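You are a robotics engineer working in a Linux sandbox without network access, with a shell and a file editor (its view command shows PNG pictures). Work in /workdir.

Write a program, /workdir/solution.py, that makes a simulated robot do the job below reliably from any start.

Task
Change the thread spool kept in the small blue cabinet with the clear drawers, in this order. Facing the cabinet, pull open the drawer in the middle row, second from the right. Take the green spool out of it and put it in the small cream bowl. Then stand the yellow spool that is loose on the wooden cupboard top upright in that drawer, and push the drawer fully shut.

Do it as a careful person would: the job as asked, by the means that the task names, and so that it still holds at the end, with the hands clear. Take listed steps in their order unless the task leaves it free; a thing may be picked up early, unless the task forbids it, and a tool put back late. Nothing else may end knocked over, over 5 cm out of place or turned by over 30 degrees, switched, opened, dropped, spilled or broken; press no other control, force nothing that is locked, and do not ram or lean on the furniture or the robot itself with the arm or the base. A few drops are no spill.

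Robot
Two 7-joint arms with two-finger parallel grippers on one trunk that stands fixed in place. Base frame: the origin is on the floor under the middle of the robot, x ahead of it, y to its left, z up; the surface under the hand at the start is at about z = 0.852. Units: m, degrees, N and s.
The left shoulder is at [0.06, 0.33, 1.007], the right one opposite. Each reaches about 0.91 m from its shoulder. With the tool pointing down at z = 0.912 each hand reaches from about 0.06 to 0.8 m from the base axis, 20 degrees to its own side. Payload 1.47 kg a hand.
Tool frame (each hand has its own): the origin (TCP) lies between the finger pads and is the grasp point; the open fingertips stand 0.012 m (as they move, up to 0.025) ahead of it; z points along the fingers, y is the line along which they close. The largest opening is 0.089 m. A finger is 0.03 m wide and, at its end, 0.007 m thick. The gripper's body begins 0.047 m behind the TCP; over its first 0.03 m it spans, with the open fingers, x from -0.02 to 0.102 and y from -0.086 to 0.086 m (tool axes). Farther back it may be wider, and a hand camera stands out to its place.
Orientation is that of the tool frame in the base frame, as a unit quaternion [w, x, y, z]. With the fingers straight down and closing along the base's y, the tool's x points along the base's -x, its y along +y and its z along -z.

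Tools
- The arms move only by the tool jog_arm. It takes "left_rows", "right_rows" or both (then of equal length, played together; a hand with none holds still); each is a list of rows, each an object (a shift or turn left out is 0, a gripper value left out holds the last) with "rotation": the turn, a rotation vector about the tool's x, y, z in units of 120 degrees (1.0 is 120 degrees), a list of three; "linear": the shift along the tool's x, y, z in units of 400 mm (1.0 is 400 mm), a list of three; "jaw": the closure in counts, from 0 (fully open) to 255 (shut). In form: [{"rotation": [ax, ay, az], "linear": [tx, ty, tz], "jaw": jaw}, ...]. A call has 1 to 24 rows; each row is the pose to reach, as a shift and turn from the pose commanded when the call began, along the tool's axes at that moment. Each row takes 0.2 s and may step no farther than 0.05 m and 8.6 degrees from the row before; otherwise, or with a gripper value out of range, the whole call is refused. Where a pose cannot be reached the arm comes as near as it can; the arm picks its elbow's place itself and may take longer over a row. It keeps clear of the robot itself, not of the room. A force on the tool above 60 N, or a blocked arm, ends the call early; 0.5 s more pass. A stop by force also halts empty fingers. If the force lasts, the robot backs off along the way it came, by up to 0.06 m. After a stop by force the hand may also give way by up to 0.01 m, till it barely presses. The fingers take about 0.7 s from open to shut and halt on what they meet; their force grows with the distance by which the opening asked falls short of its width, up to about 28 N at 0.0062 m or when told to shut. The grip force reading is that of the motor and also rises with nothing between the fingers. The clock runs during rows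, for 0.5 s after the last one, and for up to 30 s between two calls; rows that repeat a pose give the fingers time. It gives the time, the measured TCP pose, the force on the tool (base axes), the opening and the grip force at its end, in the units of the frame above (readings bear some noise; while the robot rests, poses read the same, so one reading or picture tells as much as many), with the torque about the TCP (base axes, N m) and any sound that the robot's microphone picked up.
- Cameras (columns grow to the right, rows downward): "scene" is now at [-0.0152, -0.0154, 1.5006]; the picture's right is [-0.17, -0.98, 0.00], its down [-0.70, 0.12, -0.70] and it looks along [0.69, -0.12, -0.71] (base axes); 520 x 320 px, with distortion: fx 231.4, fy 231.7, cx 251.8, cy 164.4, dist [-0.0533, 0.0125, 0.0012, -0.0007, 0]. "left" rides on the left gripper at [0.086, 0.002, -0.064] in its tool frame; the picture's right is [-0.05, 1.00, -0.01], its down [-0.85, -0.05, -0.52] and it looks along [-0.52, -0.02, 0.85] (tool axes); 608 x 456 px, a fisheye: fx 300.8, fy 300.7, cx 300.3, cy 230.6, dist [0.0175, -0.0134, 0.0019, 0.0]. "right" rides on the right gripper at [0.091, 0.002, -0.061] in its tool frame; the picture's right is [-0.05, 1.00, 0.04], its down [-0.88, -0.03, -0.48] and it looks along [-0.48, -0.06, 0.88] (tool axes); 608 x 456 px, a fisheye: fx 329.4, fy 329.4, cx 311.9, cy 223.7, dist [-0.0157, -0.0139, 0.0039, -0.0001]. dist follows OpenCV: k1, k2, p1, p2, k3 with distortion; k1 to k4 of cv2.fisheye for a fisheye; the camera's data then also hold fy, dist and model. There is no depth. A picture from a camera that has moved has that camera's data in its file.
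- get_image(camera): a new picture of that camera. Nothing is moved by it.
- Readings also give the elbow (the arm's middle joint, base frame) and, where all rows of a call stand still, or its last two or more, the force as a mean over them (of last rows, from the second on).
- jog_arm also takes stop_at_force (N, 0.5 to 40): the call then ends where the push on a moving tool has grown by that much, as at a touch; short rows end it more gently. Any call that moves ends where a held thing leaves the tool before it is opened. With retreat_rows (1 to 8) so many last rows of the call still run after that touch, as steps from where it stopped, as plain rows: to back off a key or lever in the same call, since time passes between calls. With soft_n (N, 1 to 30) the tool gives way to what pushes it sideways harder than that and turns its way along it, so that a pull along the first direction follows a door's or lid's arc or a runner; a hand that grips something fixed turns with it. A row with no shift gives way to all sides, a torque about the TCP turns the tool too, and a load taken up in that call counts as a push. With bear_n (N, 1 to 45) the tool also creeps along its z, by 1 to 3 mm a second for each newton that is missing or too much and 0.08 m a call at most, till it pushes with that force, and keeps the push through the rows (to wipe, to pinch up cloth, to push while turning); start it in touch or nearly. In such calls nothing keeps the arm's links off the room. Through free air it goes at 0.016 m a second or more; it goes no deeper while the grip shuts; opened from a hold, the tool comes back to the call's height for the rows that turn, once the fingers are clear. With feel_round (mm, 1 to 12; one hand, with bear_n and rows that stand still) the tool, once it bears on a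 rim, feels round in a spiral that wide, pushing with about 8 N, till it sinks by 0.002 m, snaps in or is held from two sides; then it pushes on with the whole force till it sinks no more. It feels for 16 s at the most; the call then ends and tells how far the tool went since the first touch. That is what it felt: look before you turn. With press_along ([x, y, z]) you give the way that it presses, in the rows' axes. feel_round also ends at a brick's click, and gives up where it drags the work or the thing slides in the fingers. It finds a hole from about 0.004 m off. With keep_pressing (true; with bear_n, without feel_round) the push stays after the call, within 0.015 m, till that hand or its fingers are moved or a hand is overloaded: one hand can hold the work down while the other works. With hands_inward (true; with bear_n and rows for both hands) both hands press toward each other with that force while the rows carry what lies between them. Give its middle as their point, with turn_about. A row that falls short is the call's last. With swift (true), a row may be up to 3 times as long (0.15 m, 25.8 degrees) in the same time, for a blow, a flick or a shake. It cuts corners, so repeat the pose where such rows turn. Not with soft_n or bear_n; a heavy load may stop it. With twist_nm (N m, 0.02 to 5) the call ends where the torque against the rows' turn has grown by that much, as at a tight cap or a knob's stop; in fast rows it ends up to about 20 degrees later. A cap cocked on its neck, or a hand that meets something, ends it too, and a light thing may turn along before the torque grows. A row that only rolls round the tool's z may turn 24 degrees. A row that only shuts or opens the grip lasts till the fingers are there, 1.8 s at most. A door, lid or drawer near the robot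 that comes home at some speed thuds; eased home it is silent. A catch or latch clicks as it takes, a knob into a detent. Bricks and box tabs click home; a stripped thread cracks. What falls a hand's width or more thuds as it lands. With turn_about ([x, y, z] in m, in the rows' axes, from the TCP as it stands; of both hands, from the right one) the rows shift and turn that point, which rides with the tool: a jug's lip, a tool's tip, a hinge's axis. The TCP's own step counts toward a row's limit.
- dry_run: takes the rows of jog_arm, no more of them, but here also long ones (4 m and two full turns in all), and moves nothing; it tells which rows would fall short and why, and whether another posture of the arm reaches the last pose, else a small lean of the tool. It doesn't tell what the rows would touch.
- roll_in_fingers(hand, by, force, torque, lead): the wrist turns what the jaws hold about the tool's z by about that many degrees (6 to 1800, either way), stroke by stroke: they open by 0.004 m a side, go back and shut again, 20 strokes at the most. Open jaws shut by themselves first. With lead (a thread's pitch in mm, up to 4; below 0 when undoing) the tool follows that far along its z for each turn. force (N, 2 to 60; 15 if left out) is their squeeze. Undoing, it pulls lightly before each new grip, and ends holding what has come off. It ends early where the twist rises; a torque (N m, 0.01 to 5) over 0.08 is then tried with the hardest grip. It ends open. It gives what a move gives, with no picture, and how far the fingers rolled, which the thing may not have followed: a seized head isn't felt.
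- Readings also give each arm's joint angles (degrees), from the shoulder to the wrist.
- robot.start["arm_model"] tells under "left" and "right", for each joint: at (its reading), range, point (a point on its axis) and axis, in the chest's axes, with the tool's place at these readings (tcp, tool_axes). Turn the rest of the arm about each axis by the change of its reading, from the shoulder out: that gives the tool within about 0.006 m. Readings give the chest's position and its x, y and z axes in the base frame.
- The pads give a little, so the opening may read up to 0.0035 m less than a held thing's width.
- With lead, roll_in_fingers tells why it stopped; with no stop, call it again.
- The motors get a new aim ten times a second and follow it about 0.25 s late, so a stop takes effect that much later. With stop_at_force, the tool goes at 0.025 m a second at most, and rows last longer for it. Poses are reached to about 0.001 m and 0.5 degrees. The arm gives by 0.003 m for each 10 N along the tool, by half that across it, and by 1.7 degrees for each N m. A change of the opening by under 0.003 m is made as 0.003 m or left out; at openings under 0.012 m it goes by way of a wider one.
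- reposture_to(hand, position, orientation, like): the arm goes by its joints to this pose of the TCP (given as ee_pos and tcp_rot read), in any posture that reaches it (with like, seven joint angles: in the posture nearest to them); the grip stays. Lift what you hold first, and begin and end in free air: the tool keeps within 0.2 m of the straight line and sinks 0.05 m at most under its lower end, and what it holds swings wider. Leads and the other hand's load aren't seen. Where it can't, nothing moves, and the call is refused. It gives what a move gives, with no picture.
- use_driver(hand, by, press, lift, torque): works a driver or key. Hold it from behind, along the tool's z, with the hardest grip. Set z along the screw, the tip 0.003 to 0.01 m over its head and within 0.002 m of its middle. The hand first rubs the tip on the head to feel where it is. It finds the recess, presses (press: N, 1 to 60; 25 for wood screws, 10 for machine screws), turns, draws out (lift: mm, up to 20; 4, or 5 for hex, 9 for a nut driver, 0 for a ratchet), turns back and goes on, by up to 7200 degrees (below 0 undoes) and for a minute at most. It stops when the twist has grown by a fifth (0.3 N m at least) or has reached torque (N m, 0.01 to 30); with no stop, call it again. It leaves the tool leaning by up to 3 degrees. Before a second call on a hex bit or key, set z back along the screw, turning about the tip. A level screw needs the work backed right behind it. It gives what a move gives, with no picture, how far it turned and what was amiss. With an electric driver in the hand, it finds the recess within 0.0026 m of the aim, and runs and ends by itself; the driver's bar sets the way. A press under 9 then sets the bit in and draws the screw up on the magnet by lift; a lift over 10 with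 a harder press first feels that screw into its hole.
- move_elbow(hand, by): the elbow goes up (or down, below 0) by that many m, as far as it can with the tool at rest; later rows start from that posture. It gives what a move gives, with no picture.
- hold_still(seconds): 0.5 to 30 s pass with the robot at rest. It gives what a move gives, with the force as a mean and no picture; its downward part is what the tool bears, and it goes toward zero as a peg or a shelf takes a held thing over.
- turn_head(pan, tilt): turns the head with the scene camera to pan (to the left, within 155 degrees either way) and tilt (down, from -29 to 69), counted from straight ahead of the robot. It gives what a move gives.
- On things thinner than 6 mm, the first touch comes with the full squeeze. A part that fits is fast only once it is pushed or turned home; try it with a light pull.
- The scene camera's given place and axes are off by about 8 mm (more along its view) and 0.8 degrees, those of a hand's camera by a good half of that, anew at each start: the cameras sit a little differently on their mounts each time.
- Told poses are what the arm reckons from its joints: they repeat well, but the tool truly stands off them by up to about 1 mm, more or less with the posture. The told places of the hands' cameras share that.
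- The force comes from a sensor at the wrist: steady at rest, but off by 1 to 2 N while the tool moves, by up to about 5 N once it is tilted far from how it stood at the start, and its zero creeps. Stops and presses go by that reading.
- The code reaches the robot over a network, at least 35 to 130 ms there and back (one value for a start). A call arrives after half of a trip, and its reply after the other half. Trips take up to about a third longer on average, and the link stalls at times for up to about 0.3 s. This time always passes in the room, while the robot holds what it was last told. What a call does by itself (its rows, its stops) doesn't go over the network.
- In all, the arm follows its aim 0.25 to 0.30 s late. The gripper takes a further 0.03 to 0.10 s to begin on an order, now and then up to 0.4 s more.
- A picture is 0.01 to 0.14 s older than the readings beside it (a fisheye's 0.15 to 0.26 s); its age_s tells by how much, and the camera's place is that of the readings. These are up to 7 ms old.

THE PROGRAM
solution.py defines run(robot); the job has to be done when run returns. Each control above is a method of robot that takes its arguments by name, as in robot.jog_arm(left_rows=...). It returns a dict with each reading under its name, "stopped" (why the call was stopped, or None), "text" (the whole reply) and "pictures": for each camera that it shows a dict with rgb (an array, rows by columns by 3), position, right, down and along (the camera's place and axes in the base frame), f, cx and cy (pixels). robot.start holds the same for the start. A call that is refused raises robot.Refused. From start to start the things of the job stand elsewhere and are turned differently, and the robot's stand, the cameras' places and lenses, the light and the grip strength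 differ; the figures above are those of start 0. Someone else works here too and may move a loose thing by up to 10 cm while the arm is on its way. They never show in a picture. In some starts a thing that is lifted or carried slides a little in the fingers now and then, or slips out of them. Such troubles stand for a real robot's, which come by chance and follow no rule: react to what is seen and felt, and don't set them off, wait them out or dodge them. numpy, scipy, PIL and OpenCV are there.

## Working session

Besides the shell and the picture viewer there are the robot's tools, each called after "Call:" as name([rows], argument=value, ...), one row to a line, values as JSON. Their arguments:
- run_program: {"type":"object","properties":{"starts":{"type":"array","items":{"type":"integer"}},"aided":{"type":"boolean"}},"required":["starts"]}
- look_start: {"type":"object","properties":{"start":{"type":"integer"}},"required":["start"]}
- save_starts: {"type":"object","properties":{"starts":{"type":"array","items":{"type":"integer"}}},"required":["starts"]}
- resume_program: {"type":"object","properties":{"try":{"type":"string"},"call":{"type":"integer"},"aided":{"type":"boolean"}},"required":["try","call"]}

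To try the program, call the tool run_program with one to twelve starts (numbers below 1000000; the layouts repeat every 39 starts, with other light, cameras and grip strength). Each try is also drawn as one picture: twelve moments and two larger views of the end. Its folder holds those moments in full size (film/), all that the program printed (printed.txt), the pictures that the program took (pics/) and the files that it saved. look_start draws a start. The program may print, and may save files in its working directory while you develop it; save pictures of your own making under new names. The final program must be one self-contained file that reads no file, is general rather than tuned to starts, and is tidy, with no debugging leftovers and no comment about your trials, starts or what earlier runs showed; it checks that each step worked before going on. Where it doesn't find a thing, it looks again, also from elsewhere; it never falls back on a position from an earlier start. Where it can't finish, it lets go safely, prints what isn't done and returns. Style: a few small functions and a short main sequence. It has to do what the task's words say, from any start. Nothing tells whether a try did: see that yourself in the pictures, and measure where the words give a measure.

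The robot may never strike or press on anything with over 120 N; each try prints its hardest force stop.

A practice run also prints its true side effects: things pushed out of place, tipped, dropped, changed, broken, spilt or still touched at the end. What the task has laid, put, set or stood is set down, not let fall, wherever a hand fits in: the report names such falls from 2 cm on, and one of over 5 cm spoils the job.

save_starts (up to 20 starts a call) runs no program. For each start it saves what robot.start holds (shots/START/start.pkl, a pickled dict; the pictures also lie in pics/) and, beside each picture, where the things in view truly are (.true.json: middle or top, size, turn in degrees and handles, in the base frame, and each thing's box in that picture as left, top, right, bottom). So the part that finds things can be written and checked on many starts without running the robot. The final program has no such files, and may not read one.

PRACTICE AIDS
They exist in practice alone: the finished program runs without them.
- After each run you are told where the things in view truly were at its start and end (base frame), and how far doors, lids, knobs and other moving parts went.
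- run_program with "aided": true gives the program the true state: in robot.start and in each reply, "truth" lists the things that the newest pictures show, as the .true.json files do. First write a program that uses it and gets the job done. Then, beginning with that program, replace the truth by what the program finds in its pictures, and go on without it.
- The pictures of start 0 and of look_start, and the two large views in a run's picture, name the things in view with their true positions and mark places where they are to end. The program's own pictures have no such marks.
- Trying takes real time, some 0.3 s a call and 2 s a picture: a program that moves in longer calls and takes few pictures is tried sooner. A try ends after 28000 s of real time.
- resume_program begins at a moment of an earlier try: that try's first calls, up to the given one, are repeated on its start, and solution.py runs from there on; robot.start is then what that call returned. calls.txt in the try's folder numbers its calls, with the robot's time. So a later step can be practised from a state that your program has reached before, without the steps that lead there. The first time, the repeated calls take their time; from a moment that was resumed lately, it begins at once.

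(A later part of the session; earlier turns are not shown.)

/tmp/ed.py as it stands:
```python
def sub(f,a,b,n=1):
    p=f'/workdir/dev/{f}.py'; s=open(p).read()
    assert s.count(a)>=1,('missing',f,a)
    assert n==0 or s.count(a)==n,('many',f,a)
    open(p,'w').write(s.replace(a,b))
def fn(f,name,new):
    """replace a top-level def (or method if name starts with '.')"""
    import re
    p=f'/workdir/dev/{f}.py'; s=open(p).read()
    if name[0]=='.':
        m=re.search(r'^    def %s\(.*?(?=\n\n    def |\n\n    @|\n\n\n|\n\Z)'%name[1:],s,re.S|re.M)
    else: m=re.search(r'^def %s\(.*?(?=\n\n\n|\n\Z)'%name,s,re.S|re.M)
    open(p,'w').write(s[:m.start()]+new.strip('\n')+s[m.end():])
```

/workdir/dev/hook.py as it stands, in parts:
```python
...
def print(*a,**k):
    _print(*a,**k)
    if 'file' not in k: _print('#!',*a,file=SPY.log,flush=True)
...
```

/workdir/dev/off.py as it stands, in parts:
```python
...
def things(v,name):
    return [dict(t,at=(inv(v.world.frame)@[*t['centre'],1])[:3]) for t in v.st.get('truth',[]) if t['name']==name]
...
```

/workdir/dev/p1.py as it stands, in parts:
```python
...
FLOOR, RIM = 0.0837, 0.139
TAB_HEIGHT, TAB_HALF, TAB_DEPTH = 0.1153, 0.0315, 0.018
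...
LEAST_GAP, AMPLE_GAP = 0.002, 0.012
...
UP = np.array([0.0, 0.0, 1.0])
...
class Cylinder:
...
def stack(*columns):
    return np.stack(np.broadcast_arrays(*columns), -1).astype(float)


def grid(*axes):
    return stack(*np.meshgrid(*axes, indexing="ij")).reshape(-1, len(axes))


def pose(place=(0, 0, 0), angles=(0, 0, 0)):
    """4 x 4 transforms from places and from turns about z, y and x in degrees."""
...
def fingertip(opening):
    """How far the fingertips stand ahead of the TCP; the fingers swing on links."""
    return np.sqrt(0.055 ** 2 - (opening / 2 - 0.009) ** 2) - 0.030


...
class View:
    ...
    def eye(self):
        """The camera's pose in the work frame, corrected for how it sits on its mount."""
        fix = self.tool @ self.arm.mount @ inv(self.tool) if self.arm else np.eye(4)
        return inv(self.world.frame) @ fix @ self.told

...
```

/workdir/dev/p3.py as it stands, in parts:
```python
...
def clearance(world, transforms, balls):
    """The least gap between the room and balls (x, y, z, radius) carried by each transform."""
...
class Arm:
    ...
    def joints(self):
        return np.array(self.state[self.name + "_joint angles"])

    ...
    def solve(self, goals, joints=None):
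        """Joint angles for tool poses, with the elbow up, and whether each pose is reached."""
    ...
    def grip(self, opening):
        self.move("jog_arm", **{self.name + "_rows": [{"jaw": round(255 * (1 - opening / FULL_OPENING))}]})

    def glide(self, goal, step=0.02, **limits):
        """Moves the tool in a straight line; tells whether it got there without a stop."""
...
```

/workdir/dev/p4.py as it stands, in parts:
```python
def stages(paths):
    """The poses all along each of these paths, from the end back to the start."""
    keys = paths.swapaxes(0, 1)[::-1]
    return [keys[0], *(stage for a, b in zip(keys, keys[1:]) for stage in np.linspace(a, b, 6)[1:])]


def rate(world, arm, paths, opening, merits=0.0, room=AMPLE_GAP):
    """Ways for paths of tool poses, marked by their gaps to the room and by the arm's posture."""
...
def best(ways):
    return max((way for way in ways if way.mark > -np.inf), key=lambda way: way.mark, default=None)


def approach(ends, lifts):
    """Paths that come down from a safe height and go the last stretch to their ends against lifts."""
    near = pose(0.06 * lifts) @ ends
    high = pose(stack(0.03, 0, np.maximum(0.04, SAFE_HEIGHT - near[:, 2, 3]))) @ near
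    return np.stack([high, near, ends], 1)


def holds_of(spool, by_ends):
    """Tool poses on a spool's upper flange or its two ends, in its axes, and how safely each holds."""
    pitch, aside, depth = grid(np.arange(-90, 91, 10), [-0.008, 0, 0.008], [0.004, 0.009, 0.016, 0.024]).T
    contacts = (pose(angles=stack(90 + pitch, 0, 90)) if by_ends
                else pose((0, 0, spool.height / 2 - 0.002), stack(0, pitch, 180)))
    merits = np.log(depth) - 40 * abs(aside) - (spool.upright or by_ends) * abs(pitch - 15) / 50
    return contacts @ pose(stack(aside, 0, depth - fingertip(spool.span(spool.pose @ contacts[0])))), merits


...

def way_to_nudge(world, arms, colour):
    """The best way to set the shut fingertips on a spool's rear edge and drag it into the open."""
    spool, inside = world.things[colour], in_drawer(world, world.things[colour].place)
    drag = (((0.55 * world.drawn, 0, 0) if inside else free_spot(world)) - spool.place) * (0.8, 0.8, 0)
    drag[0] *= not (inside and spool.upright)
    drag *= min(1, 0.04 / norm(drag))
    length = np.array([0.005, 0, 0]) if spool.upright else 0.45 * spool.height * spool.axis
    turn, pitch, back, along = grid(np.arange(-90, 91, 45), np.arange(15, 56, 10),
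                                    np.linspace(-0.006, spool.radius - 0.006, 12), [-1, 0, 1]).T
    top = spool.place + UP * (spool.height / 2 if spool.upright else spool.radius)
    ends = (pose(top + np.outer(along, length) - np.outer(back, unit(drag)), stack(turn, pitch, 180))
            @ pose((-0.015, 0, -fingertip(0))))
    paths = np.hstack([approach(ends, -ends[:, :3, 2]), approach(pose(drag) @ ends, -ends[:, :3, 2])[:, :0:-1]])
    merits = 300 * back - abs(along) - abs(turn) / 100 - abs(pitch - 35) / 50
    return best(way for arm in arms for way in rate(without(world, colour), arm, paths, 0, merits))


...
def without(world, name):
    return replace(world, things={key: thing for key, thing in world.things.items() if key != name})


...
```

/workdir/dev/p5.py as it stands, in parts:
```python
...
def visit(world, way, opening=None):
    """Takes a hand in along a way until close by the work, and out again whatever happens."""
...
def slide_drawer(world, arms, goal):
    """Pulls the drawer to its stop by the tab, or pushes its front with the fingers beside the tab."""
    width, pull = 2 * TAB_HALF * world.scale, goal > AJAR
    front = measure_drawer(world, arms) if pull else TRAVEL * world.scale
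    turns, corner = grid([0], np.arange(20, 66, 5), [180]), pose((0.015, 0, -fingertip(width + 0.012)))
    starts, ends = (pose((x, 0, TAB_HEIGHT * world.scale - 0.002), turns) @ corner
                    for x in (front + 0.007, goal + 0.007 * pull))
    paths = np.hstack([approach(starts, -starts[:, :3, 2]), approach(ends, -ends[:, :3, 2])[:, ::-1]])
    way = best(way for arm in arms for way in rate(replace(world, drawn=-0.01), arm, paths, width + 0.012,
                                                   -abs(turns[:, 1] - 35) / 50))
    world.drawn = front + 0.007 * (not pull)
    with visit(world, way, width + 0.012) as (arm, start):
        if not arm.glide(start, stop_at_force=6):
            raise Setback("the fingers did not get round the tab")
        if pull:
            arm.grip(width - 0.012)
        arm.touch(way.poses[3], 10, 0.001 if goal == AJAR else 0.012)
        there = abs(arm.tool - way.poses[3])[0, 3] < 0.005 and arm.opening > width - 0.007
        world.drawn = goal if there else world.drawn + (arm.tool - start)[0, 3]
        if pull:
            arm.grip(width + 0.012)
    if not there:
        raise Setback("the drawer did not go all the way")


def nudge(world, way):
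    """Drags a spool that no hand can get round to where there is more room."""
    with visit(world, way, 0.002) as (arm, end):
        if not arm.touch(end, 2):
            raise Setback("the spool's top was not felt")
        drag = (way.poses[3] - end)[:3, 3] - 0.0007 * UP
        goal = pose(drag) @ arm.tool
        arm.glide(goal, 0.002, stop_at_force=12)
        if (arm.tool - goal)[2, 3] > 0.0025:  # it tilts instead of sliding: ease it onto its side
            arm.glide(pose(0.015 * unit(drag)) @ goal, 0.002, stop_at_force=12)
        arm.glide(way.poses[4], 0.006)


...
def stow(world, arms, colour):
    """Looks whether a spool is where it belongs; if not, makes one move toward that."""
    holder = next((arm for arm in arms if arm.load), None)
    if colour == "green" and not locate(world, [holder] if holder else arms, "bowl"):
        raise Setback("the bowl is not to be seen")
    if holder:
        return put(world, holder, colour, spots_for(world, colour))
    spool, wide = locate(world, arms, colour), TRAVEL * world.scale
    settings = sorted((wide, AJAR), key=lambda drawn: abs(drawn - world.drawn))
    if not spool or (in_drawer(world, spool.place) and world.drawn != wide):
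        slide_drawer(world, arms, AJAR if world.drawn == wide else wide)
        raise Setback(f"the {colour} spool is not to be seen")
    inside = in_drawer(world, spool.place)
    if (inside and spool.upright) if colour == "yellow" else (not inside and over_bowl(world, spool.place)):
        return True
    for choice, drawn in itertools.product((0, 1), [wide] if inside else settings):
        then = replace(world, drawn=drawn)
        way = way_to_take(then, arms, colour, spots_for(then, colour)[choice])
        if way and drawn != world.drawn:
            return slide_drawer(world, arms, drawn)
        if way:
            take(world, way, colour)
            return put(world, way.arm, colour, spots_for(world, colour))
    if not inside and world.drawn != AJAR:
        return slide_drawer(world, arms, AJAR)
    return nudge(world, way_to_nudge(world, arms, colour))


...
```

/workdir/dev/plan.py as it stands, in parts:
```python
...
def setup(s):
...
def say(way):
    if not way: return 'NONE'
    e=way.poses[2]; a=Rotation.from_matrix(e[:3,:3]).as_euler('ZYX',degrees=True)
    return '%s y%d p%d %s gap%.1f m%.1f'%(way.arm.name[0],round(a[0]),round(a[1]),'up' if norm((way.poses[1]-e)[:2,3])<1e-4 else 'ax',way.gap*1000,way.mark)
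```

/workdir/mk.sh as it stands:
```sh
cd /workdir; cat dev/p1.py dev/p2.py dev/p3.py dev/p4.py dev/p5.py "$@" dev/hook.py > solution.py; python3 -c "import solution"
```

View /tmp/m.png

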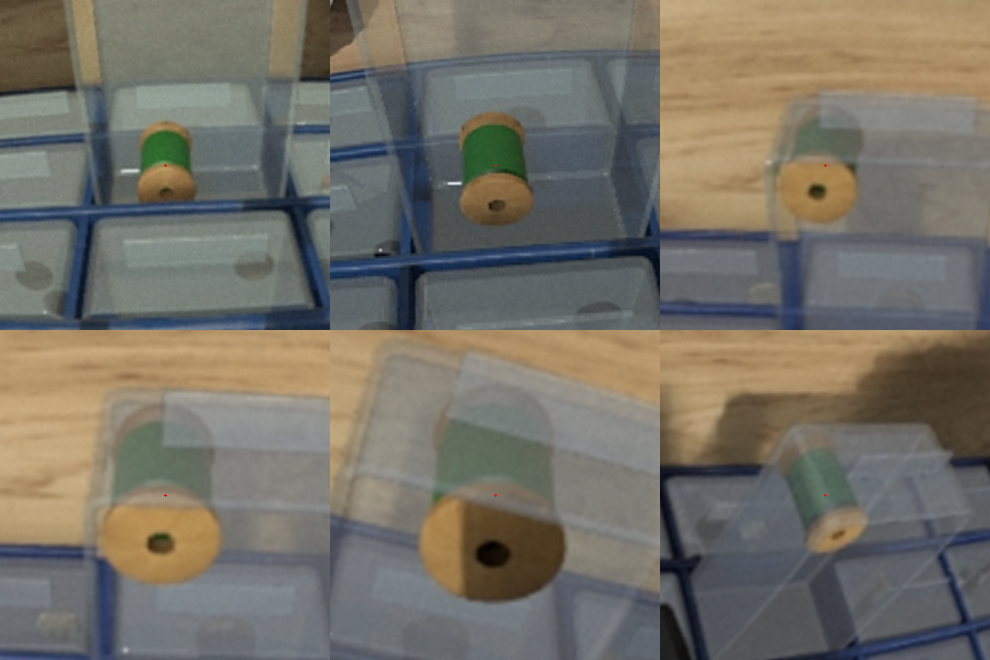

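```bash
cd /workdir; cat > /tmp/g2.py <<'E'
exec(open('/workdir/dev/plan.py').read())
np.set_printoptions(precision=1)
for s,x,y in ((11,-1.8,-13.2),(12,6.4,11.3),(18,-4.2,11.7),(11,-8,0),(11,-8,12),(11,0,18),(11,8,22),(28,-8,12),(28,-8,20)):
    w,arms,now=setup(s); k=w.scale; w.things.pop('green',0); r,h=(.0145,.044) if s==18 else (.014,.042) if s!=28 else (.0155,.047)
    hand=arms[0].hand(2*r+.004); out=[]
    for over in (.004,.007,.010):
        yaw,pitch,z=grid(np.arange(-40,41,2.5),np.arange(25,76,2.5),np.arange(0.016,h+.004,.002)).T
        E=pose(stack(x/1000,y/1000,FLOOR*k+z),stack(yaw,0,0))@pose((-over,0,0),stack(0,pitch,180))@pose((0.015,0,-fingertip(2*r)))@np.eye(4)
        if (E[0,:3,0]@[1,0,0])<0: E=E@pose((-0.03,0,0))
        g=clearance(w,E,hand); i=g.argmax(); out.append((over*1000,yaw[i],pitch[i],z[i]*1000,g[i]*1000,(g>.002).sum()))
    print(s,x,y,*np.array(out))
print(pose(angles=(0,45,180)))
E
python3 /tmp/g2.py
```

```text
11 -1.8 -13.2 [ 4.  10.  27.5 26.   1.   0. ] [ 7.   5.  27.5 28.  -0.2  0. ] [10.   0.  25.  26.  -1.3  0. ]
12 6.4 11.3 [  4.  -15.   30.   32.    4.9 263. ] [  7.  -12.5  30.   32.    3.5  89. ] [ 10.  -10.   27.5  30.    2.4   7. ]
18 -4.2 11.7 [ 4.  -2.5 30.  32.   1.1  0. ] [ 7.   0.  25.  26.  -0.5  0. ] [ 10.  -32.5  50.   30.   -1.8   0. ]
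11 -8 0 [ 4.   0.  25.  26.  -1.5  0. ] [ 7.   0.  25.  24.  -3.4  0. ] [10.  -2.5 27.5 32.  -3.5  0. ]
11 -8 12 [ 4.   0.  25.  26.  -1.5  0. ] [  7.  -32.5  50.   30.   -2.9   0. ] [ 10.  -32.5  50.   28.   -3.5   0. ]
11 0 18 [  4.  -35.   47.5  28.    0.4   0. ] [  7.  -37.5  47.5  26.    0.    0. ] [ 10.  -37.5  50.   28.   -1.1   0. ]
11 8 22 [  4.  -40.   47.5  26.    0.5   0. ] [  7.  -40.   47.5  24.   -1.4   0. ] [ 10.  -40.   47.5  22.   -3.3   0. ]
28 -8 12 [ 4.   0.  27.5 40.  -2.7  0. ] [ 7.  -2.5 27.5 42.  -3.5  0. ] [10.   0.  27.5 42.  -4.2  0. ]
28 -8 20 [ 4.   0.  27.5 40.  -3.   0. ] [ 7.  -2.5 27.5 42.  -3.5  0. ] [10.   0.  27.5 42.  -4.2  0. ]
[[ 0.7  0.  -0.7  0. ]
 [ 0.  -1.  -0.   0. ]
 [-0.7  0.  -0.7  0. ]
 [ 0.   0.   0.   1. ]]
```

```bash
cd /workdir; cat > /tmp/g2.py <<'E'
exec(open('/workdir/dev/plan.py').read())
np.set_printoptions(precision=1)
for s,x,y in ((11,-1.8,-13.2),(12,6.4,11.3),(18,-4.2,11.7),(11,-8,0),(11,-8,12),(11,0,18),(11,8,22),(28,-8,0),(28,-8,12),(28,-8,20),(3,-6,10)):
    w,arms,now=setup(s); k=w.scale; w.things.pop('green',0); r,h=(.0145,.044) if s==18 else (.014,.042) if s not in(28,3) else (.0155,.047)
    hand=arms[0].hand(2*r+.004); out=[]
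    for over in (.004,.007,.010):
        yaw,pitch,z=grid(np.arange(-40,41,2.5),np.arange(25,76,2.5),np.arange(0.016,h+.004,.002)).T
        E=pose(stack(x/1000,y/1000,FLOOR*k+z),stack(yaw,0,0))@pose((-over,0,0),stack(0,pitch,180))@pose((0.015,0,-fingertip(2*r)),(180,0,0))
        g=clearance(w,E,hand); i=g.argmax(); out.append((over*1000,yaw[i],pitch[i],z[i]*1000,g[i]*1000,(g>.002).sum()))
        if over==.007: Q=[(np.int32(q[0]),ok) for q,ok in (a.solve(E[i:i+1]) for a in arms)]
    print(s,x,y,*np.array(out),*[q for q,ok in Q if ok])
print(arms[0].model['range'])
E
python3 /tmp/g2.py
```

```text
11 -1.8 -13.2 [  4.   20.   42.5  26.    4.6 103. ] [ 7.  20.  42.5 24.   3.6 36. ] [10.  20.  42.5 22.   2.2  3. ] [ 27   7   0 137 -80  33 123] [ 51  33  -6 103 -75  11  92]
12 6.4 11.3 [  4.  -20.   42.5  32.    6.8 747. ] [  7.  -22.5  40.   28.    6.2 503. ] [ 10.  -22.5  40.   26.    5.3 282. ] [ 18  30   7 113  22  -3 -26] [ 43  51  -1  66 -44  55  93]
18 -4.2 11.7 [  4. -15.  40.  24.   5. 136.] [  7.  -12.5  42.5  26.    3.5  54. ] [ 10.  -15.   40.   22.    2.5   8. ] [  14   10    0  126 -136    0  135] [ 55  40  -1  84 -52  50 101]
11 -8 0 [  4.    0.   40.   24.    5.3 126. ] [ 7.  0. 40. 24.  4. 46.] [10.  0. 45. 26.  3. 13.] [ 18   7   0 137 -98  15 118] [ 53  34  -3  98 -59  30  95]
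11 -8 12 [  4.  -15.   42.5  24.    3.2  27. ] [  7.  -15.   42.5  22.    2.2   1. ] [ 10.  -15.   45.   24.    0.7   0. ] [  14    9    2  133 -134    7  139] [ 56  38  -2  92 -57  44 106]
11 0 18 [  4.  -30.   45.   28.    2.5   7. ] [  7.  -30.   42.5  22.    1.    0. ] [ 10.  -32.5  45.   24.   -0.3   0. ] [ 19  11  -2 153 -11 -28   5] [ 59  44  -1  82 -49  59 111]
11 8 22 [  4.  -40.   47.5  32.    0.5   0. ] [  7.  -40.   47.5  32.   -1.4   0. ] [ 10.  -40.   47.5  30.   -3.3   0. ] [  27    5   -4  138  139   14 -148] [ 61  49  -1  72 -49  72 117]
28 -8 0 [  4.    0.   42.5  34.    5.3 151. ] [ 7.   0.  45.  34.   4.6 62. ] [10.  0. 45. 32.  3. 15.] [ 16 -10   2 139 -62  18  79] [ 54  26  -1  91 -51  40  82]
28 -8 12 [ 4.  -5.  42.5 34.   4.  79. ] [ 7.  -7.5 42.5 32.   2.9 16. ] [10.  -5.  45.  34.   1.5  0. ] [ 15 -10   2 140 -50  12  61] [ 54  28  -1  87 -47  48  83]
28 -8 20 [  4.  -20.   47.5  34.    2.2   2. ] [  7. -20.  45.  30.   1.   0.] [ 10.  -17.5  45.   30.    0.1   0. ] [ 10  -9   3 145 -32  -1  32] [ 57  33  -1  79 -49  60  94]
3 -6 10 [  4.   -7.5  42.5  32.    4.9 123. ] [ 7.  -7.5 45.  32.   3.5 44. ] [ 10.  -10.   47.5  32.    2.4   5. ] [ 23  66  -1  37 -13  32  19]
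[[-175.  175.]
 [-116.  118.]
 [-175.  175.]
 [  -3.  181.]
 [-175.  175.]
 [ -95.  178.]
 [-175.  175.]]
```

```bash
cd /workdir; cp -r dev /tmp/dev_bak1; cat > /tmp/e9.py <<'E'
exec(open('/tmp/ed.py').read())
sub('p4','''def holds_of(''','''def dragging(starts, drag):
    """Paths that come in along the fingers to these poses, shift by a drag, and go out again."""
    lifts = -starts[:, :3, 2]
    return np.hstack([approach(starts, lifts), approach(pose(drag) @ starts, lifts)[:, ::-1]])


def holds_of(''')
sub('p4','''def way_to_nudge(''','''def way_to_draw(world, arms, colour):
    """The best way to pinch a spool that stands deep in the drawer, and draw it into the open."""
    spool = world.things[colour]
    turn, pitch, flip, level, beyond = grid(np.arange(-40, 41, 5), np.arange(25, 56, 2.5), [0, 180],
                                            np.arange(0, 0.015, 0.002), np.arange(0.004, 0.011, 0.002)).T
    starts = (pose(spool.place, stack(turn, 0, 0)) @ pose(stack(-beyond, 0, level), stack(0, pitch, 180))
              @ pose((0.015, 0, -fingertip(2 * spool.radius)), stack(flip, 0, 0)))
    paths = dragging(starts, (0.4 * world.drawn, 0, 0) - spool.place * (1, 1, 0))
    return best(way for arm in arms for way in rate(without(world, colour), arm, paths,
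                                                    2 * (spool.radius + LEAST_GAP), np.log(beyond)))


def way_to_nudge(''')
sub('p4','''    paths = np.hstack([approach(ends, -ends[:, :3, 2]), approach(pose(drag) @ ends, -ends[:, :3, 2])[:, :0:-1]])
''','''    paths = dragging(ends, drag)
''')
sub('p5','''    starts, ends = (pose((x, 0, TAB_HEIGHT * world.scale - 0.002), turns) @ corner
                    for x in (front + 0.007, goal + 0.007 * pull))
    paths = np.hstack([approach(starts, -starts[:, :3, 2]), approach(ends, -ends[:, :3, 2])[:, ::-1]])
''','''    paths = dragging(pose((front + 0.007, 0, TAB_HEIGHT * world.scale - 0.002), turns) @ corner,
                     (goal - front - 0.007 * (not pull), 0, 0))
''')
sub('p5','''def nudge(''','''def draw(world, way, spool):
    """Draws a spool out from under the cabinet's edge."""
    opening = 2 * (spool.radius + LEAST_GAP)
    with visit(world, way, opening) as (arm, end):
        arm.glide(end, stop_at_force=5)
        arm.grip(0)
        arm.glide(pose(0.001 * UP) @ way.poses[3], stop_at_force=8)
        arm.grip(opening + 0.006)
        arm.glide(way.poses[4], 0.006)


def nudge(''')
sub('p5','''    return nudge(world, way_to_nudge(world, arms, colour))''','''    way = inside and spool.upright and way_to_draw(world, arms, colour)
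    return draw(world, way, spool) if way else nudge(world, way_to_nudge(world, arms, colour))''')
E
python3 /tmp/e9.py; cat > /tmp/g3.py <<'E'
exec(open('/workdir/dev/plan.py').read())
for s,x,y in ((11,-1.8,-13.2),(12,6.4,11.3),(18,-4.2,11.7),(11,-8,0),(11,-8,12),(11,0,18),(28,-8,12),(3,-6,10)):
    w,arms,now=setup(s); k=w.scale; r,h=(.0145,.044) if s==18 else (.014,.042) if s not in(28,3) else (.0155,.047)
    w.things['green']=sp=Cylinder(pose((x/1000,y/1000,FLOOR*k+h/2)),r,h); t0=time.time()
    way=way_to_draw(w,arms,'green')
    print(s,x,y,say(way),way and (np.int32(way.joints),np.int32(way.arm.solve(way.poses[2:3],way.joints[None])[0][0]),np.round((inv(way.poses[2])@sp.pose)[:3,3]*1000)),'%.1f'%(time.time()-t0))
E
python3 /tmp/g3.py
```

```text
11 -1.8 -13.2 NONE None 3.2
12 6.4 11.3 r y-15 p30 ax gap3.6 m-10.7 (array([  43,   35,    0,   75,  -30,   58, -102], dtype=int32), array([  39,   49,   -1,   67,  -32,   50, -103], dtype=int32), array([-4., -0., 28.])) 3.6
18 -4.2 11.7 l y170 p-35 ax gap2.3 m-11.5 (array([ 19, -17,   1, 150, -20,  12,  27], dtype=int32), array([ 10,   8,   1, 136, -65,   0,  65], dtype=int32), array([ 8., -0., 20.])) 3.8
11 -8 0 r y-180 p-40 ax gap3.7 m-10.9 (array([ 58,  18,  -1, 108, -52,  39,  90], dtype=int32), array([ 52,  35,  -1,  98, -60,  30,  95], dtype=int32), array([ 8.,  0., 21.])) 3.7
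11 -8 12 NONE None 3.2
11 0 18 NONE None 3.2
28 -8 12 l y175 p-42 ax gap3.1 m-11.3 (array([ 25, -30,   1, 144, -34,  32,  51], dtype=int32), array([ 16, -10,   1, 140, -52,  15,  65], dtype=int32), array([ 4.,  0., 28.])) 3.5
3 -6 10 l y170 p-42 ax gap2.7 m-11.5 (array([ 23,  39,   0,  69, -12,  29,  17], dtype=int32), array([22, 70,  0, 29, -8, 38, 13], dtype=int32), array([ 5.,  0., 26.])) 3.3
```

```bash
cd /workdir; cat > /tmp/g4.py <<'E'
exec(open('/workdir/dev/plan.py').read())
np.set_printoptions(precision=1)
for s,x,y in ((11,-1.8,-13.2),(18,-4.2,11.7),(12,6.4,11.3)):
    w,arms,now=setup(s); k=w.scale; r,h=(.0145,.044) if s==18 else (.014,.042)
    w.things.pop('green',0); spool=Cylinder(pose((x/1000,y/1000,FLOOR*k+h/2)),r,h)
    G=grid(np.arange(-40, 41, 5), np.arange(25, 56, 2.5), [0, 180],np.arange(0, 0.015, 0.002), [.006]); turn, pitch, flip, level, beyond=G.T
    starts = (pose(spool.place, stack(turn, 0, 0)) @ pose(stack(-beyond, 0, level), stack(0, pitch, 180))@ pose((0.015, 0, -fingertip(2 * spool.radius)), stack(flip, 0, 0)))
    for a in arms:
        hand=a.hand(2*r+.004); g=clearance(w,starts,hand); i=g.argmax()
        P=dragging(starts[i:i+1],(0.4 * w.drawn, 0, 0) - spool.place * (1, 1, 0))
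        print(s,a.name,G[i]*[1,1,1,1000,1000],clearance(w,np.vstack(stages(P))[::-1],hand)*1000,say(rate(w,a,P[:,:3],2*r+.004)[0]))
E
python3 /tmp/g4.py
```

```text
11 left [ 20.   42.5 180.    4.    6. ] [46.3 36.4 27.5 20.8 17.  13.4 11.7  9.4  4.2  4.2  3.9  3.   1.9 -0.2 -2.8 -5.5 -1.2 -1.1 -0.8  1.1  2.1 11.1 21.  30.7 40.5 50.8] l y-160 p-42 ax gap3.9 m-6.1
11 right [ 20.   42.5 180.    4.    6. ] [46.3 36.4 27.5 20.8 17.  13.4 11.7  9.4  4.2  4.2  3.9  3.   1.9 -0.2 -2.8 -5.5 -1.2 -1.1 -0.8  1.1  2.1 11.1 21.  30.7 40.5 50.8] r y-160 p-42 ax gap3.9 m-6.1
18 left [-15.   42.5 180.    4.    6. ] [44.1 34.8 26.8 20.6 17.7 16.5 13.9  9.1  4.   3.9  4.   3.6  2.7  1.7  0.3 -2.   0.9  2.4  2.6  4.6  5.5 10.4 19.6 28.8 38.1 48. ] l y165 p-42 ax gap3.9 m-6.4
18 right [-15.   42.5 180.    4.    6. ] [44.1 34.8 26.8 20.6 17.7 16.5 13.9  9.1  4.   3.9  4.   3.6  2.7  1.7  0.3 -2.   0.9  2.4  2.6  4.6  5.5 10.4 19.6 28.8 38.1 48. ] r y165 p-42 ax gap-1.9 m-inf
12 left [-20.   42.5 180.    8.    6. ] [51.5 42.9 34.6 26.5 19.2 13.3 12.5 11.1 10.1  7.9  6.1  4.4  2.2  0.1 -1.9 -3.8  0.4  0.7  0.3  2.3  5.5 13.9 22.8 31.7 40.6 49.9] l y160 p-42 ax gap6.1 m-5.8
12 right [-20.   42.5 180.    8.    6. ] [51.5 42.9 34.6 26.5 19.2 13.3 12.5 11.1 10.1  7.9  6.1  4.4  2.2  0.1 -1.9 -3.8  0.4  0.7  0.3  2.3  5.5 13.9 22.8 31.7 40.6 49.9] r y160 p-42 ax gap6.1 m-5.6
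```

```bash
cd /workdir; cat > /tmp/e9.py <<'E'
exec(open('/tmp/ed.py').read())
sub('p4','''    paths = dragging(starts, (0.4 * world.drawn, 0, 0) - spool.place * (1, 1, 0))
    return best(way for arm in arms for way in rate(without(world, colour), arm, paths,
                                                    2 * (spool.radius + LEAST_GAP), np.log(beyond)))''','''    paths, opening = dragging(starts, (0.035, 0, 0.001)), 2 * (spool.radius + LEAST_GAP)
    return best(way for arm in arms for way in rate(without(world, colour), arm, paths, opening, np.log(beyond)))''')
sub('p5','''        arm.glide(pose(0.001 * UP) @ way.poses[3], stop_at_force=8)
        arm.grip(opening + 0.006)''','''        arm.glide(way.poses[3], stop_at_force=8)
        arm.grip(opening)''')
E
python3 /tmp/e9.py; python3 /tmp/g3.py | sed 's/array//g; s/, dtype=int32//g; s/  */ /g'; sh mk.sh
```

```text
11 -1.8 -13.2 l y-160 p-40 ax gap2.5 m-11.1 (([ 35, -12, 1, 144, -56, 42, 103]), ([ 26, 8, 0, 136, -77, 31, 119]), ([ 7., 0., 18.])) 3.0
12 6.4 11.3 r y160 p-42 ax gap4.7 m-10.5 (([ 48, 36, -1, 78, -47, 60, 95]), ([ 42, 50, -1, 69, -49, 52, 95]), ([ 2., 0., 24.])) 3.7
18 -4.2 11.7 r y170 p-40 ax gap2.7 m-11.2 (([ 60, 27, 0, 90, -45, 57, 95]), ([ 54, 39, -1, 86, -50, 48, 97]), ([ 6., 0., 23.])) 3.4
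11 -8 0 r y-180 p-40 ax gap3.7 m-10.9 (([ 58, 18, -1, 108, -52, 39, 90]), ([ 52, 35, -1, 98, -60, 30, 95]), ([ 8., 0., 21.])) 3.5
11 -8 12 r y170 p-40 ax gap2.3 m-11.7 (([ 61, 21, 0, 102, -50, 48, 97]), ([ 54, 36, -1, 95, -56, 39, 101]), ([ 9., 0., 22.])) 3.1
11 0 18 r y150 p-45 ax gap2.2 m-12.2 (([ 67, 33, 0, 84, -47, 71, 111]), ([ 60, 43, -1, 82, -52, 60, 113]), ([ 7., 0., 28.])) 3.0
28 -8 12 l y175 p-42 ax gap3.1 m-11.3 (([ 25, -30, 1, 144, -34, 32, 51]), ([ 16, -10, 1, 140, -52, 15, 65]), ([ 4., 0., 28.])) 3.3
3 -6 10 l y175 p-45 ax gap2.5 m-11.3 (([ 25, 39, -1, 70, -21, 28, 30]), ([ 23, 68, 0, 33, -16, 35, 24]), ([ 2., 0., 26.])) 3.3
```

Call:
run_program(starts=[11,18,23,24,31,36,37], aided=true)

```text
start 11: the program ran to its end; ended at 269 s after 153 calls; force stops 0; side effects: none; picture: runs/018_start11/film.png
truly, at the start (base frame, m): middle third trimmings cabinet drawer middle [0.606, 0.166, 0.823], slid to 0.0 (shut 0.0, open 0.116); small bowl middle [0.601, -0.141, 0.757], turned 93.0 degrees; thread spool middle [0.396, -0.294, 0.757], turned 151.0 degrees; button middle [0.552, 0.268, 0.874], turned -85.0 degrees; button middle [0.57, 0.191, 0.874], turned -53.0 degrees; button middle [0.543, 0.362, 0.874], turned -85.0 degrees; top second trimmings cabinet drawer middle [0.598, 0.261, 0.886], slid to 0.0 (shut 0.0, open 0.116); top left trimmings cabinet drawer middle [0.589, 0.355, 0.886], slid to 0.0 (shut 0.0, open 0.116); top third trimmings cabinet drawer middle [0.606, 0.166, 0.886], slid to 0.0 (shut 0.0, open 0.116); button middle [0.587, 0.136, 0.874], turned -78.0 degrees; middle second trimmings cabinet drawer middle [0.598, 0.261, 0.823], slid to 0.0 (shut 0.0, open 0.116); top right trimmings cabinet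 drawer middle [0.615, 0.072, 0.886], slid to 0.0 (shut 0.0, open 0.116); middle left trimmings cabinet drawer middle [0.589, 0.355, 0.823], slid to 0.0 (shut 0.0, open 0.116); dial middle [0.479, -0.233, 0.781], turned to 0.0 degrees (shut 0.0, open 355.0); water bottle cap middle [0.617, -0.308, 0.906], turned -85.0 degrees; crayon middle [0.588, 0.379, 0.814], turned 2.0 degrees
truly, at the end (base frame, m): middle third trimmings cabinet drawer middle [0.606, 0.166, 0.823], slid to -0.0 (shut 0.0, open 0.116); thread spool middle [0.6, -0.141, 0.764], turned -6.0 degrees; small bowl middle [0.601, -0.141, 0.757], turned 93.0 degrees; thread spool middle [0.582, 0.163, 0.831], turned -171.0 degrees; button middle [0.543, 0.362, 0.874], turned -85.0 degrees
truly, parts that move: middle third trimmings cabinet drawer slides from 0 (shut) to 116 (open) mm: 0 at the start, 0 to 116.1 on the way, -0 at the end; top second trimmings cabinet drawer slides from 0 (shut) to 116 (open) mm: 0 at the start, 0 to 0 on the way, 0 at the end; top left trimmings cabinet drawer slides from 0 (shut) to 116 (open) mm: 0 at the start, 0 to 0 on the way, 0 at the end; top third trimmings cabinet drawer slides from 0 (shut) to 116 (open) mm: 0 at the start, 0 to 0.1 on the way, 0.1 at the end; middle second trimmings cabinet drawer slides from 0 (shut) to 116 (open) mm: 0 at the start, 0 to 0 on the way, 0 at the end; top right trimmings cabinet drawer slides from 0 (shut) to 116 (open) mm: 0 at the start, 0 to 0 on the way, 0 at the end; middle left trimmings cabinet drawer slides from 0 (shut) to 116 (open) mm: 0 at the start, 0 to 0 on the way, 0 at the end; dial turns from 0 (shut) to 355 (open) degrees: 0 at the start, 0 to 0 on the way, 0 at the end
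The spool is changed and the drawer is shut.
cpu 27 calls 153

start 18: the program ran to its end; ended at 251 s after 145 calls; force stops 0; side effects: none; picture: runs/018_start18/film.png
truly, at the start (base frame, m): middle third trimmings cabinet drawer middle [0.641, 0.156, 0.85], slid to 0.0 (shut 0.0, open 0.119); small bowl middle [0.449, 0.269, 0.781], turned 36.0 degrees; thread spool middle [0.389, -0.047, 0.783], turned 163.0 degrees; button middle [0.601, 0.078, 0.902], turned 69.0 degrees; top right trimmings cabinet drawer middle [0.637, 0.059, 0.914], slid to 0.0 (shut 0.0, open 0.119); button middle [0.623, 0.087, 0.902], turned 118.0 degrees; dial middle [0.467, -0.013, 0.806], turned to 0.0 degrees (shut 0.0, open 355.0); middle right trimmings cabinet drawer middle [0.637, 0.059, 0.85], slid to 0.0 (shut 0.0, open 0.119); drying timer middle [0.467, -0.013, 0.777], turned -92.0 degrees; top third trimmings cabinet drawer middle [0.641, 0.156, 0.914], slid to 0.0 (shut 0.0, open 0.119); button middle [0.604, 0.187, 0.902], turned -83.0 degrees; button middle [0.614, 0.225, 0.902], turned -104.0 degrees; button middle [0.602, 0.364, 0.902], turned -92.0 degrees; top second trimmings cabinet drawer middle [0.644, 0.253, 0.914], slid to 0.0 (shut 0.0, open 0.119); bottom right trimmings cabinet drawer middle [0.637, 0.059, 0.786], slid to 0.0 (shut 0.0, open 0.119); button middle [0.638, 0.252, 0.902], turned -48.0 degrees
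truly, at the end (base frame, m): middle third trimmings cabinet drawer middle [0.641, 0.156, 0.85], slid to -0.0 (shut 0.0, open 0.119); thread spool middle [0.442, 0.269, 0.789], turned 116.0 degrees; small bowl middle [0.45, 0.268, 0.781], turned 36.0 degrees; thread spool middle [0.621, 0.158, 0.858], turned -164.0 degrees; water bottle cap middle [0.589, -0.328, 0.939], turned -92.0 degrees; spotlight switch rocker middle [0.723, -0.467, 1.136], turned to 7.0 degrees (shut -7.0, open 7.0)
truly, parts that move: middle third trimmings cabinet drawer slides from 0 (shut) to 119 (open) mm: 0 at the start, 0 to 119 on the way, -0 at the end; top right trimmings cabinet drawer slides from 0 (shut) to 119 (open) mm: 0 at the start, 0 to 0 on the way, 0 at the end; dial turns from 0 (shut) to 355 (open) degrees: 0 at the start, 0 to 0 on the way, 0 at the end; middle right trimmings cabinet drawer slides from 0 (shut) to 119 (open) mm: 0 at the start, 0 to 0 on the way, 0 at the end; top third trimmings cabinet drawer slides from 0 (shut) to 119 (open) mm: 0 at the start, 0 to 0 on the way, 0 at the end; top second trimmings cabinet drawer slides from 0 (shut) to 119 (open) mm: 0 at the start, 0 to 0 on the way, 0 at the end; bottom right trimmings cabinet drawer slides from 0 (shut) to 119 (open) mm: 0 at the start, 0 to 0 on the way, 0 at the end; bottom third trimmings cabinet drawer slides from 0 (shut) to 119 (open) mm: 0 at the start, 0 to 0 on the way, 0 at the end
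The spool is changed and the drawer is shut.
cpu 28 calls 145

start 23: the program ran to its end; ended at 255 s after 153 calls; force stops 0; side effects: none; picture: runs/018_start23/film.png
truly, at the start (base frame, m): middle third trimmings cabinet drawer middle [0.588, 0.043, 0.852], slid to 0.0 (shut 0.0, open 0.12); small bowl middle [0.416, 0.183, 0.784], turned -19.0 degrees; thread spool middle [0.482, -0.085, 0.784], turned -82.0 degrees; button middle [0.56, 0.253, 0.905], turned -95.0 degrees; top second trimmings cabinet drawer middle [0.596, 0.14, 0.917], slid to 0.0 (shut 0.0, open 0.12); top left trimmings cabinet drawer middle [0.605, 0.238, 0.917], slid to 0.0 (shut 0.0, open 0.12); button middle [0.581, 0.12, 0.905], turned -92.0 degrees; button middle [0.553, -0.052, 0.905], turned -76.0 degrees; button middle [0.538, 0.018, 0.905], turned -100.0 degrees; dial middle [0.402, -0.158, 0.808], turned to 0.0 degrees (shut 0.0, open 355.0); top right trimmings cabinet drawer middle [0.579, -0.055, 0.917], slid to 0.0 (shut 0.0, open 0.12); button middle [0.557, -0.028, 0.905], turned -169.0 degrees; top third trimmings cabinet drawer middle [0.588, 0.043, 0.917], slid to 0.0 (shut 0.0, open 0.12); crayon middle [0.588, 0.162, 0.842], turned -11.0 degrees; middle second trimmings cabinet drawer middle [0.596, 0.14, 0.852], slid to 0.0 (shut 0.0, open 0.12); middle left trimmings cabinet drawer middle [0.605, 0.238, 0.852], slid to 0.0 (shut 0.0, open 0.12)
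truly, at the end (base frame, m): middle third trimmings cabinet drawer middle [0.588, 0.043, 0.852], slid to -0.0 (shut 0.0, open 0.12); thread spool middle [0.415, 0.182, 0.79], turned 57.0 degrees; small bowl middle [0.416, 0.183, 0.784], turned -19.0 degrees; thread spool middle [0.565, 0.044, 0.859], turned -87.0 degrees; middle third trimmings cabinet drawer inside top [0.589, 0.043, 0.838], turned -95.0 degrees; water bottle cap middle [0.512, -0.441, 0.937], turned -95.0 degrees; button middle [0.56, 0.253, 0.905], turned -95.0 degrees
truly, parts that move: middle third trimmings cabinet drawer slides from 0 (shut) to 120 (open) mm: 0 at the start, 0 to 119.7 on the way, -0 at the end; top second trimmings cabinet drawer slides from 0 (shut) to 120 (open) mm: 0 at the start, 0 to 0 on the way, 0 at the end; top left trimmings cabinet drawer slides from 0 (shut) to 120 (open) mm: 0 at the start, 0 to 0 on the way, 0 at the end; dial turns from 0 (shut) to 355 (open) degrees: 0 at the start, 0 to 0 on the way, 0 at the end; top right trimmings cabinet drawer slides from 0 (shut) to 120 (open) mm: 0 at the start, 0 to 0 on the way, 0 at the end; top third trimmings cabinet drawer slides from 0 (shut) to 120 (open) mm: 0 at the start, 0 to 0 on the way, 0 at the end; middle second trimmings cabinet drawer slides from 0 (shut) to 120 (open) mm: 0 at the start, 0 to 0 on the way, 0 at the end; middle left trimmings cabinet drawer slides from 0 (shut) to 120 (open) mm: 0 at the start, 0 to 0 on the way, 0 at the end
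The spool is changed and the drawer is shut.
cpu 24 calls 153

start 24: the program ran to its end; ended at 546 s after 281 calls; force stops 0; side effects: none; picture: runs/018_start24/film.png
truly, at the start (base frame, m): middle third trimmings cabinet drawer middle [0.576, 0.63, 0.858], slid to 0.0 (shut 0.0, open 0.119); small bowl middle [0.38, 0.547, 0.791], turned -154.0 degrees; thread spool middle [0.608, 0.421, 0.79], turned 2.0 degrees; middle third trimmings cabinet drawer inside top [0.578, 0.631, 0.844], turned -51.0 degrees; button middle [0.558, 0.6, 0.911], turned -45.0 degrees; button middle [0.488, 0.696, 0.911], turned -61.0 degrees; button middle [0.523, 0.672, 0.911], turned 34.0 degrees; top third trimmings cabinet drawer middle [0.576, 0.63, 0.923], slid to 0.0 (shut 0.0, open 0.119); top second trimmings cabinet drawer middle [0.516, 0.706, 0.923], slid to 0.0 (shut 0.0, open 0.119); button middle [0.612, 0.544, 0.911], turned 18.0 degrees; button middle [0.63, 0.524, 0.911], turned -27.0 degrees; button middle [0.411, 0.762, 0.911], turned -51.0 degrees; top right trimmings cabinet drawer middle [0.637, 0.554, 0.923], slid to 0.0 (shut 0.0, open 0.119); top left trimmings cabinet drawer middle [0.455, 0.782, 0.923], slid to 0.0 (shut 0.0, open 0.119); button middle [0.448, 0.777, 0.911], turned -11.0 degrees; button middle [0.594, 0.551, 0.846], turned 97.0 degrees
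truly, at the end (base frame, m): middle third trimmings cabinet drawer middle [0.576, 0.63, 0.858], slid to -0.0 (shut 0.0, open 0.119); thread spool middle [0.381, 0.547, 0.796], turned 48.0 degrees; small bowl middle [0.38, 0.547, 0.791], turned -154.0 degrees; thread spool middle [0.561, 0.617, 0.865], turned 147.0 degrees
truly, parts that move: middle third trimmings cabinet drawer slides from 0 (shut) to 119 (open) mm: 0 at the start, 0 to 119.4 on the way, -0 at the end; top third trimmings cabinet drawer slides from 0 (shut) to 119 (open) mm: 0 at the start, 0 to 0 on the way, 0 at the end; top second trimmings cabinet drawer slides from 0 (shut) to 119 (open) mm: 0 at the start, 0 to 0 on the way, 0 at the end; top right trimmings cabinet drawer slides from 0 (shut) to 119 (open) mm: 0 at the start, 0 to 0 on the way, 0 at the end; top left trimmings cabinet drawer slides from 0 (shut) to 119 (open) mm: 0 at the start, 0 to 0 on the way, 0 at the end; dial turns from 0 (shut) to 355 (open) degrees: 0 at the start, 0 to 0 on the way, 0 at the end; spotlight switch rocker turns from -7 (shut) to 7 (open) degrees: 7 at the start, 7 to 7 on the way, 7 at the end; middle right trimmings cabinet drawer slides from 0 (shut) to 119 (open) mm: 0 at the start, 0 to 0 on the way, 0 at the end
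The spool is changed and the drawer is shut.
cpu 43 calls 281

start 31: the program ran to its end; ended at 228 s after 134 calls; force stops 0; side effects: none; picture: runs/018_start31/film.png
truly, at the start (base frame, m): middle third trimmings cabinet drawer middle [0.712, 0.185, 0.924], slid to 0.0 (shut 0.0, open 0.129); small bowl middle [0.523, 0.228, 0.852], turned 23.0 degrees; thread spool middle [0.464, 0.004, 0.849], turned 153.0 degrees; dial middle [0.532, -0.033, 0.877], turned to 0.0 degrees (shut 0.0, open 355.0); drying timer middle [0.532, -0.033, 0.845], turned -90.0 degrees; top right trimmings cabinet drawer middle [0.713, 0.08, 0.994], slid to 0.0 (shut 0.0, open 0.129); button middle [0.683, 0.111, 0.98], turned -84.0 degrees; button middle [0.67, 0.094, 0.911], turned 101.0 degrees; middle right trimmings cabinet drawer middle [0.713, 0.08, 0.924], slid to 0.0 (shut 0.0, open 0.129); water bottle cap middle [0.678, -0.341, 1.04], turned -90.0 degrees; button middle [0.668, 0.171, 0.98], turned 109.0 degrees; button middle [0.683, 0.189, 0.98], turned -86.0 degrees; top third trimmings cabinet drawer middle [0.712, 0.185, 0.994], slid to 0.0 (shut 0.0, open 0.129); bottom right trimmings cabinet drawer middle [0.713, 0.08, 0.854], slid to 0.0 (shut 0.0, open 0.129); water bottle middle [0.678, -0.341, 0.936], turned -90.0 degrees; button middle [0.662, 0.409, 0.98], turned -90.0 degrees
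truly, at the end (base frame, m): middle third trimmings cabinet drawer middle [0.712, 0.185, 0.924], slid to -0.0 (shut 0.0, open 0.129); thread spool middle [0.522, 0.224, 0.856], turned 16.0 degrees; small bowl middle [0.523, 0.228, 0.852], turned 23.0 degrees; thread spool middle [0.681, 0.185, 0.93], turned -178.0 degrees; water bottle cap middle [0.678, -0.341, 1.04], turned -90.0 degrees; button middle [0.662, 0.409, 0.98], turned -90.0 degrees
truly, parts that move: middle third trimmings cabinet drawer slides from 0 (shut) to 129 (open) mm: 0 at the start, 0 to 129.1 on the way, -0 at the end; dial turns from 0 (shut) to 355 (open) degrees: 0 at the start, 0 to 0 on the way, 0 at the end; top right trimmings cabinet drawer slides from 0 (shut) to 129 (open) mm: 0 at the start, 0 to 0 on the way, 0 at the end; middle right trimmings cabinet drawer slides from 0 (shut) to 129 (open) mm: 0 at the start, 0 to 0 on the way, 0 at the end; top third trimmings cabinet drawer slides from 0 (shut) to 129 (open) mm: 0 at the start, 0 to 0 on the way, 0 at the end; bottom right trimmings cabinet drawer slides from 0 (shut) to 129 (open) mm: 0 at the start, 0 to 0 on the way, 0 at the end; spotlight switch rocker turns from -7 (shut) to 7 (open) degrees: 7 at the start, 7 to 7 on the way, 7 at the end; top second trimmings cabinet drawer slides from 0 (shut) to 129 (open) mm: 0 at the start, 0 to 0 on the way, 0 at the end
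The spool is changed and the drawer is shut.
cpu 25 calls 134

start 36: the program ran to its end; ended at 253 s after 150 calls; force stops 0; side effects: none; picture: runs/018_start36/film.png
truly, at the start (base frame, m): middle third trimmings cabinet drawer middle [0.562, 0.084, 0.93], slid to 0.0253 (shut 0.0, open 0.13); small bowl middle [0.341, -0.16, 0.857], turned 59.0 degrees; thread spool middle [0.529, -0.204, 0.857], turned 42.0 degrees; middle third trimmings cabinet drawer inside top [0.564, 0.084, 0.915], turned -91.0 degrees; button middle [0.534, 0.072, 0.987], turned -86.0 degrees; button middle [0.564, 0.17, 0.987], turned 111.0 degrees; button middle [0.573, 0.223, 0.987], turned -62.0 degrees; top second trimmings cabinet drawer middle [0.589, 0.189, 1.0], slid to 0.0 (shut 0.0, open 0.13); button middle [0.548, -0.044, 0.987], turned -114.0 degrees; button middle [0.589, 0.164, 0.987], turned -27.0 degrees; button middle [0.541, 0.309, 0.987], turned 89.0 degrees; top third trimmings cabinet drawer middle [0.587, 0.083, 1.0], slid to 0.0 (shut 0.0, open 0.13); dial middle [0.399, -0.315, 0.883], turned to 0.0 degrees (shut 0.0, open 355.0); button middle [0.597, 0.082, 0.987], turned 15.0 degrees; button middle [0.582, 0.296, 0.987], turned -51.0 degrees; top left trimmings cabinet drawer middle [0.591, 0.296, 1.0], slid to 0.0 (shut 0.0, open 0.13)
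truly, at the end (base frame, m): middle third trimmings cabinet drawer middle [0.587, 0.083, 0.93], slid to -0.0 (shut 0.0, open 0.13); thread spool middle [0.338, -0.16, 0.864], turned 55.0 degrees; small bowl middle [0.341, -0.16, 0.857], turned 59.0 degrees; thread spool middle [0.556, 0.082, 0.939], turned 74.0 degrees; water bottle cap middle [0.543, -0.446, 1.041], turned -91.0 degrees; button middle [0.541, 0.309, 0.987], turned 89.0 degrees; top left trimmings cabinet drawer middle [0.591, 0.296, 1.0], slid to 0.0 (shut 0.0, open 0.13); dial middle [0.399, -0.315, 0.883], turned to 0.0 degrees (shut 0.0, open 355.0); button middle [0.573, 0.223, 0.987], turned -62.0 degrees; top second trimmings cabinet drawer middle [0.589, 0.189, 1.0], slid to 0.0 (shut 0.0, open 0.13); button middle [0.564, 0.17, 0.987], turned 111.0 degrees; drying timer middle [0.399, -0.315, 0.851], turned -91.0 degrees; water bottle middle [0.543, -0.446, 0.94], turned -91.0 degrees; middle left trimmings cabinet drawer middle [0.591, 0.296, 0.93], slid to 0.0 (shut 0.0, open 0.13); button middle [0.534, 0.072, 0.987], turned -86.0 degrees; crayon middle [0.593, 0.323, 0.919], turned -4.0 degrees
truly, parts that move: middle third trimmings cabinet drawer slides from 0 (shut) to 130 (open) mm: 25.3 at the start, -0 to 129.6 on the way, -0 at the end; top second trimmings cabinet drawer slides from 0 (shut) to 130 (open) mm: 0 at the start, 0 to 0 on the way, 0 at the end; top third trimmings cabinet drawer slides from 0 (shut) to 130 (open) mm: 0 at the start, 0 to 0 on the way, 0 at the end; dial turns from 0 (shut) to 355 (open) degrees: 0 at the start, 0 to 0 on the way, 0 at the end; top left trimmings cabinet drawer slides from 0 (shut) to 130 (open) mm: 0 at the start, 0 to 0 on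 the way, 0 at the end; middle left trimmings cabinet drawer slides from 0 (shut) to 130 (open) mm: 0 at the start, 0 to 0 on the way, 0 at the end; top right trimmings cabinet drawer slides from 0 (shut) to 130 (open) mm: 0 at the start, 0 to 0 on the way, 0 at the end; middle right trimmings cabinet drawer slides from 0 (shut) to 130 (open) mm: 0 at the start, 0 to 0 on the way, 0 at the end
The spool is changed and the drawer is shut.
cpu 28 calls 150

start 37: the program ran to its end; ended at 384 s after 219 calls; force stops 0; side effects: none; picture: runs/018_start37/film.png
truly, at the start (base frame, m): middle third trimmings cabinet drawer middle [0.668, 0.181, 0.872], slid to 0.0 (shut 0.0, open 0.121); small bowl middle [0.603, -0.067, 0.805], turned -105.0 degrees; thread spool middle [0.68, -0.179, 0.801], turned -122.0 degrees; button middle [0.614, 0.288, 0.925], turned -86.0 degrees; button middle [0.637, 0.173, 0.925], turned -126.0 degrees; button middle [0.647, 0.07, 0.925], turned -73.0 degrees; button middle [0.646, 0.104, 0.925], turned -34.0 degrees; top third trimmings cabinet drawer middle [0.668, 0.181, 0.938], slid to 0.0 (shut 0.0, open 0.121); top right trimmings cabinet drawer middle [0.675, 0.082, 0.938], slid to 0.0 (shut 0.0, open 0.121); button middle [0.653, 0.279, 0.925], turned 134.0 degrees; top second trimmings cabinet drawer middle [0.661, 0.279, 0.938], slid to 0.0 (shut 0.0, open 0.121); button middle [0.607, 0.387, 0.925], turned 94.0 degrees; button middle [0.655, 0.3, 0.925], turned -166.0 degrees; button middle [0.638, 0.062, 0.86], turned -60.0 degrees; button middle [0.628, 0.101, 0.86], turned 79.0 degrees; water bottle cap middle [0.667, -0.315, 0.955], turned -86.0 degrees
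truly, at the end (base frame, m): middle third trimmings cabinet drawer middle [0.668, 0.181, 0.872], slid to -0.0 (shut 0.0, open 0.121); thread spool middle [0.603, -0.068, 0.808], turned -158.0 degrees; small bowl middle [0.603, -0.067, 0.805], turned -105.0 degrees; thread spool middle [0.64, 0.178, 0.878], turned -94.0 degrees; button middle [0.607, 0.387, 0.925], turned 94.0 degrees; button middle [0.614, 0.288, 0.925], turned -86.0 degrees
truly, parts that move: middle third trimmings cabinet drawer slides from 0 (shut) to 121 (open) mm: 0 at the start, 0 to 121.1 on the way, -0 at the end; top third trimmings cabinet drawer slides from 0 (shut) to 121 (open) mm: 0 at the start, 0 to 0 on the way, 0 at the end; top right trimmings cabinet drawer slides from 0 (shut) to 121 (open) mm: 0 at the start, 0 to 0 on the way, 0 at the end; top second trimmings cabinet drawer slides from 0 (shut) to 121 (open) mm: 0 at the start, 0 to 0 on the way, 0 at the end; top left trimmings cabinet drawer slides from 0 (shut) to 121 (open) mm: 0 at the start, 0 to 0 on the way, 0 at the end; middle right trimmings cabinet drawer slides from 0 (shut) to 121 (open) mm: 0 at the start, 0 to 0 on the way, 0 at the end; dial turns from 0 (shut) to 355 (open) degrees: 0 at the start, 0 to 0 on the way, 0 at the end; spotlight switch rocker turns from -7 (shut) to 7 (open) degrees: 7 at the start, 7 to 7 on the way, 7 at the end
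Trying again: the green spool did not come along
Trying again: the green spool did not come along
The spool is changed and the drawer is shut.
cpu 33 calls 219
```

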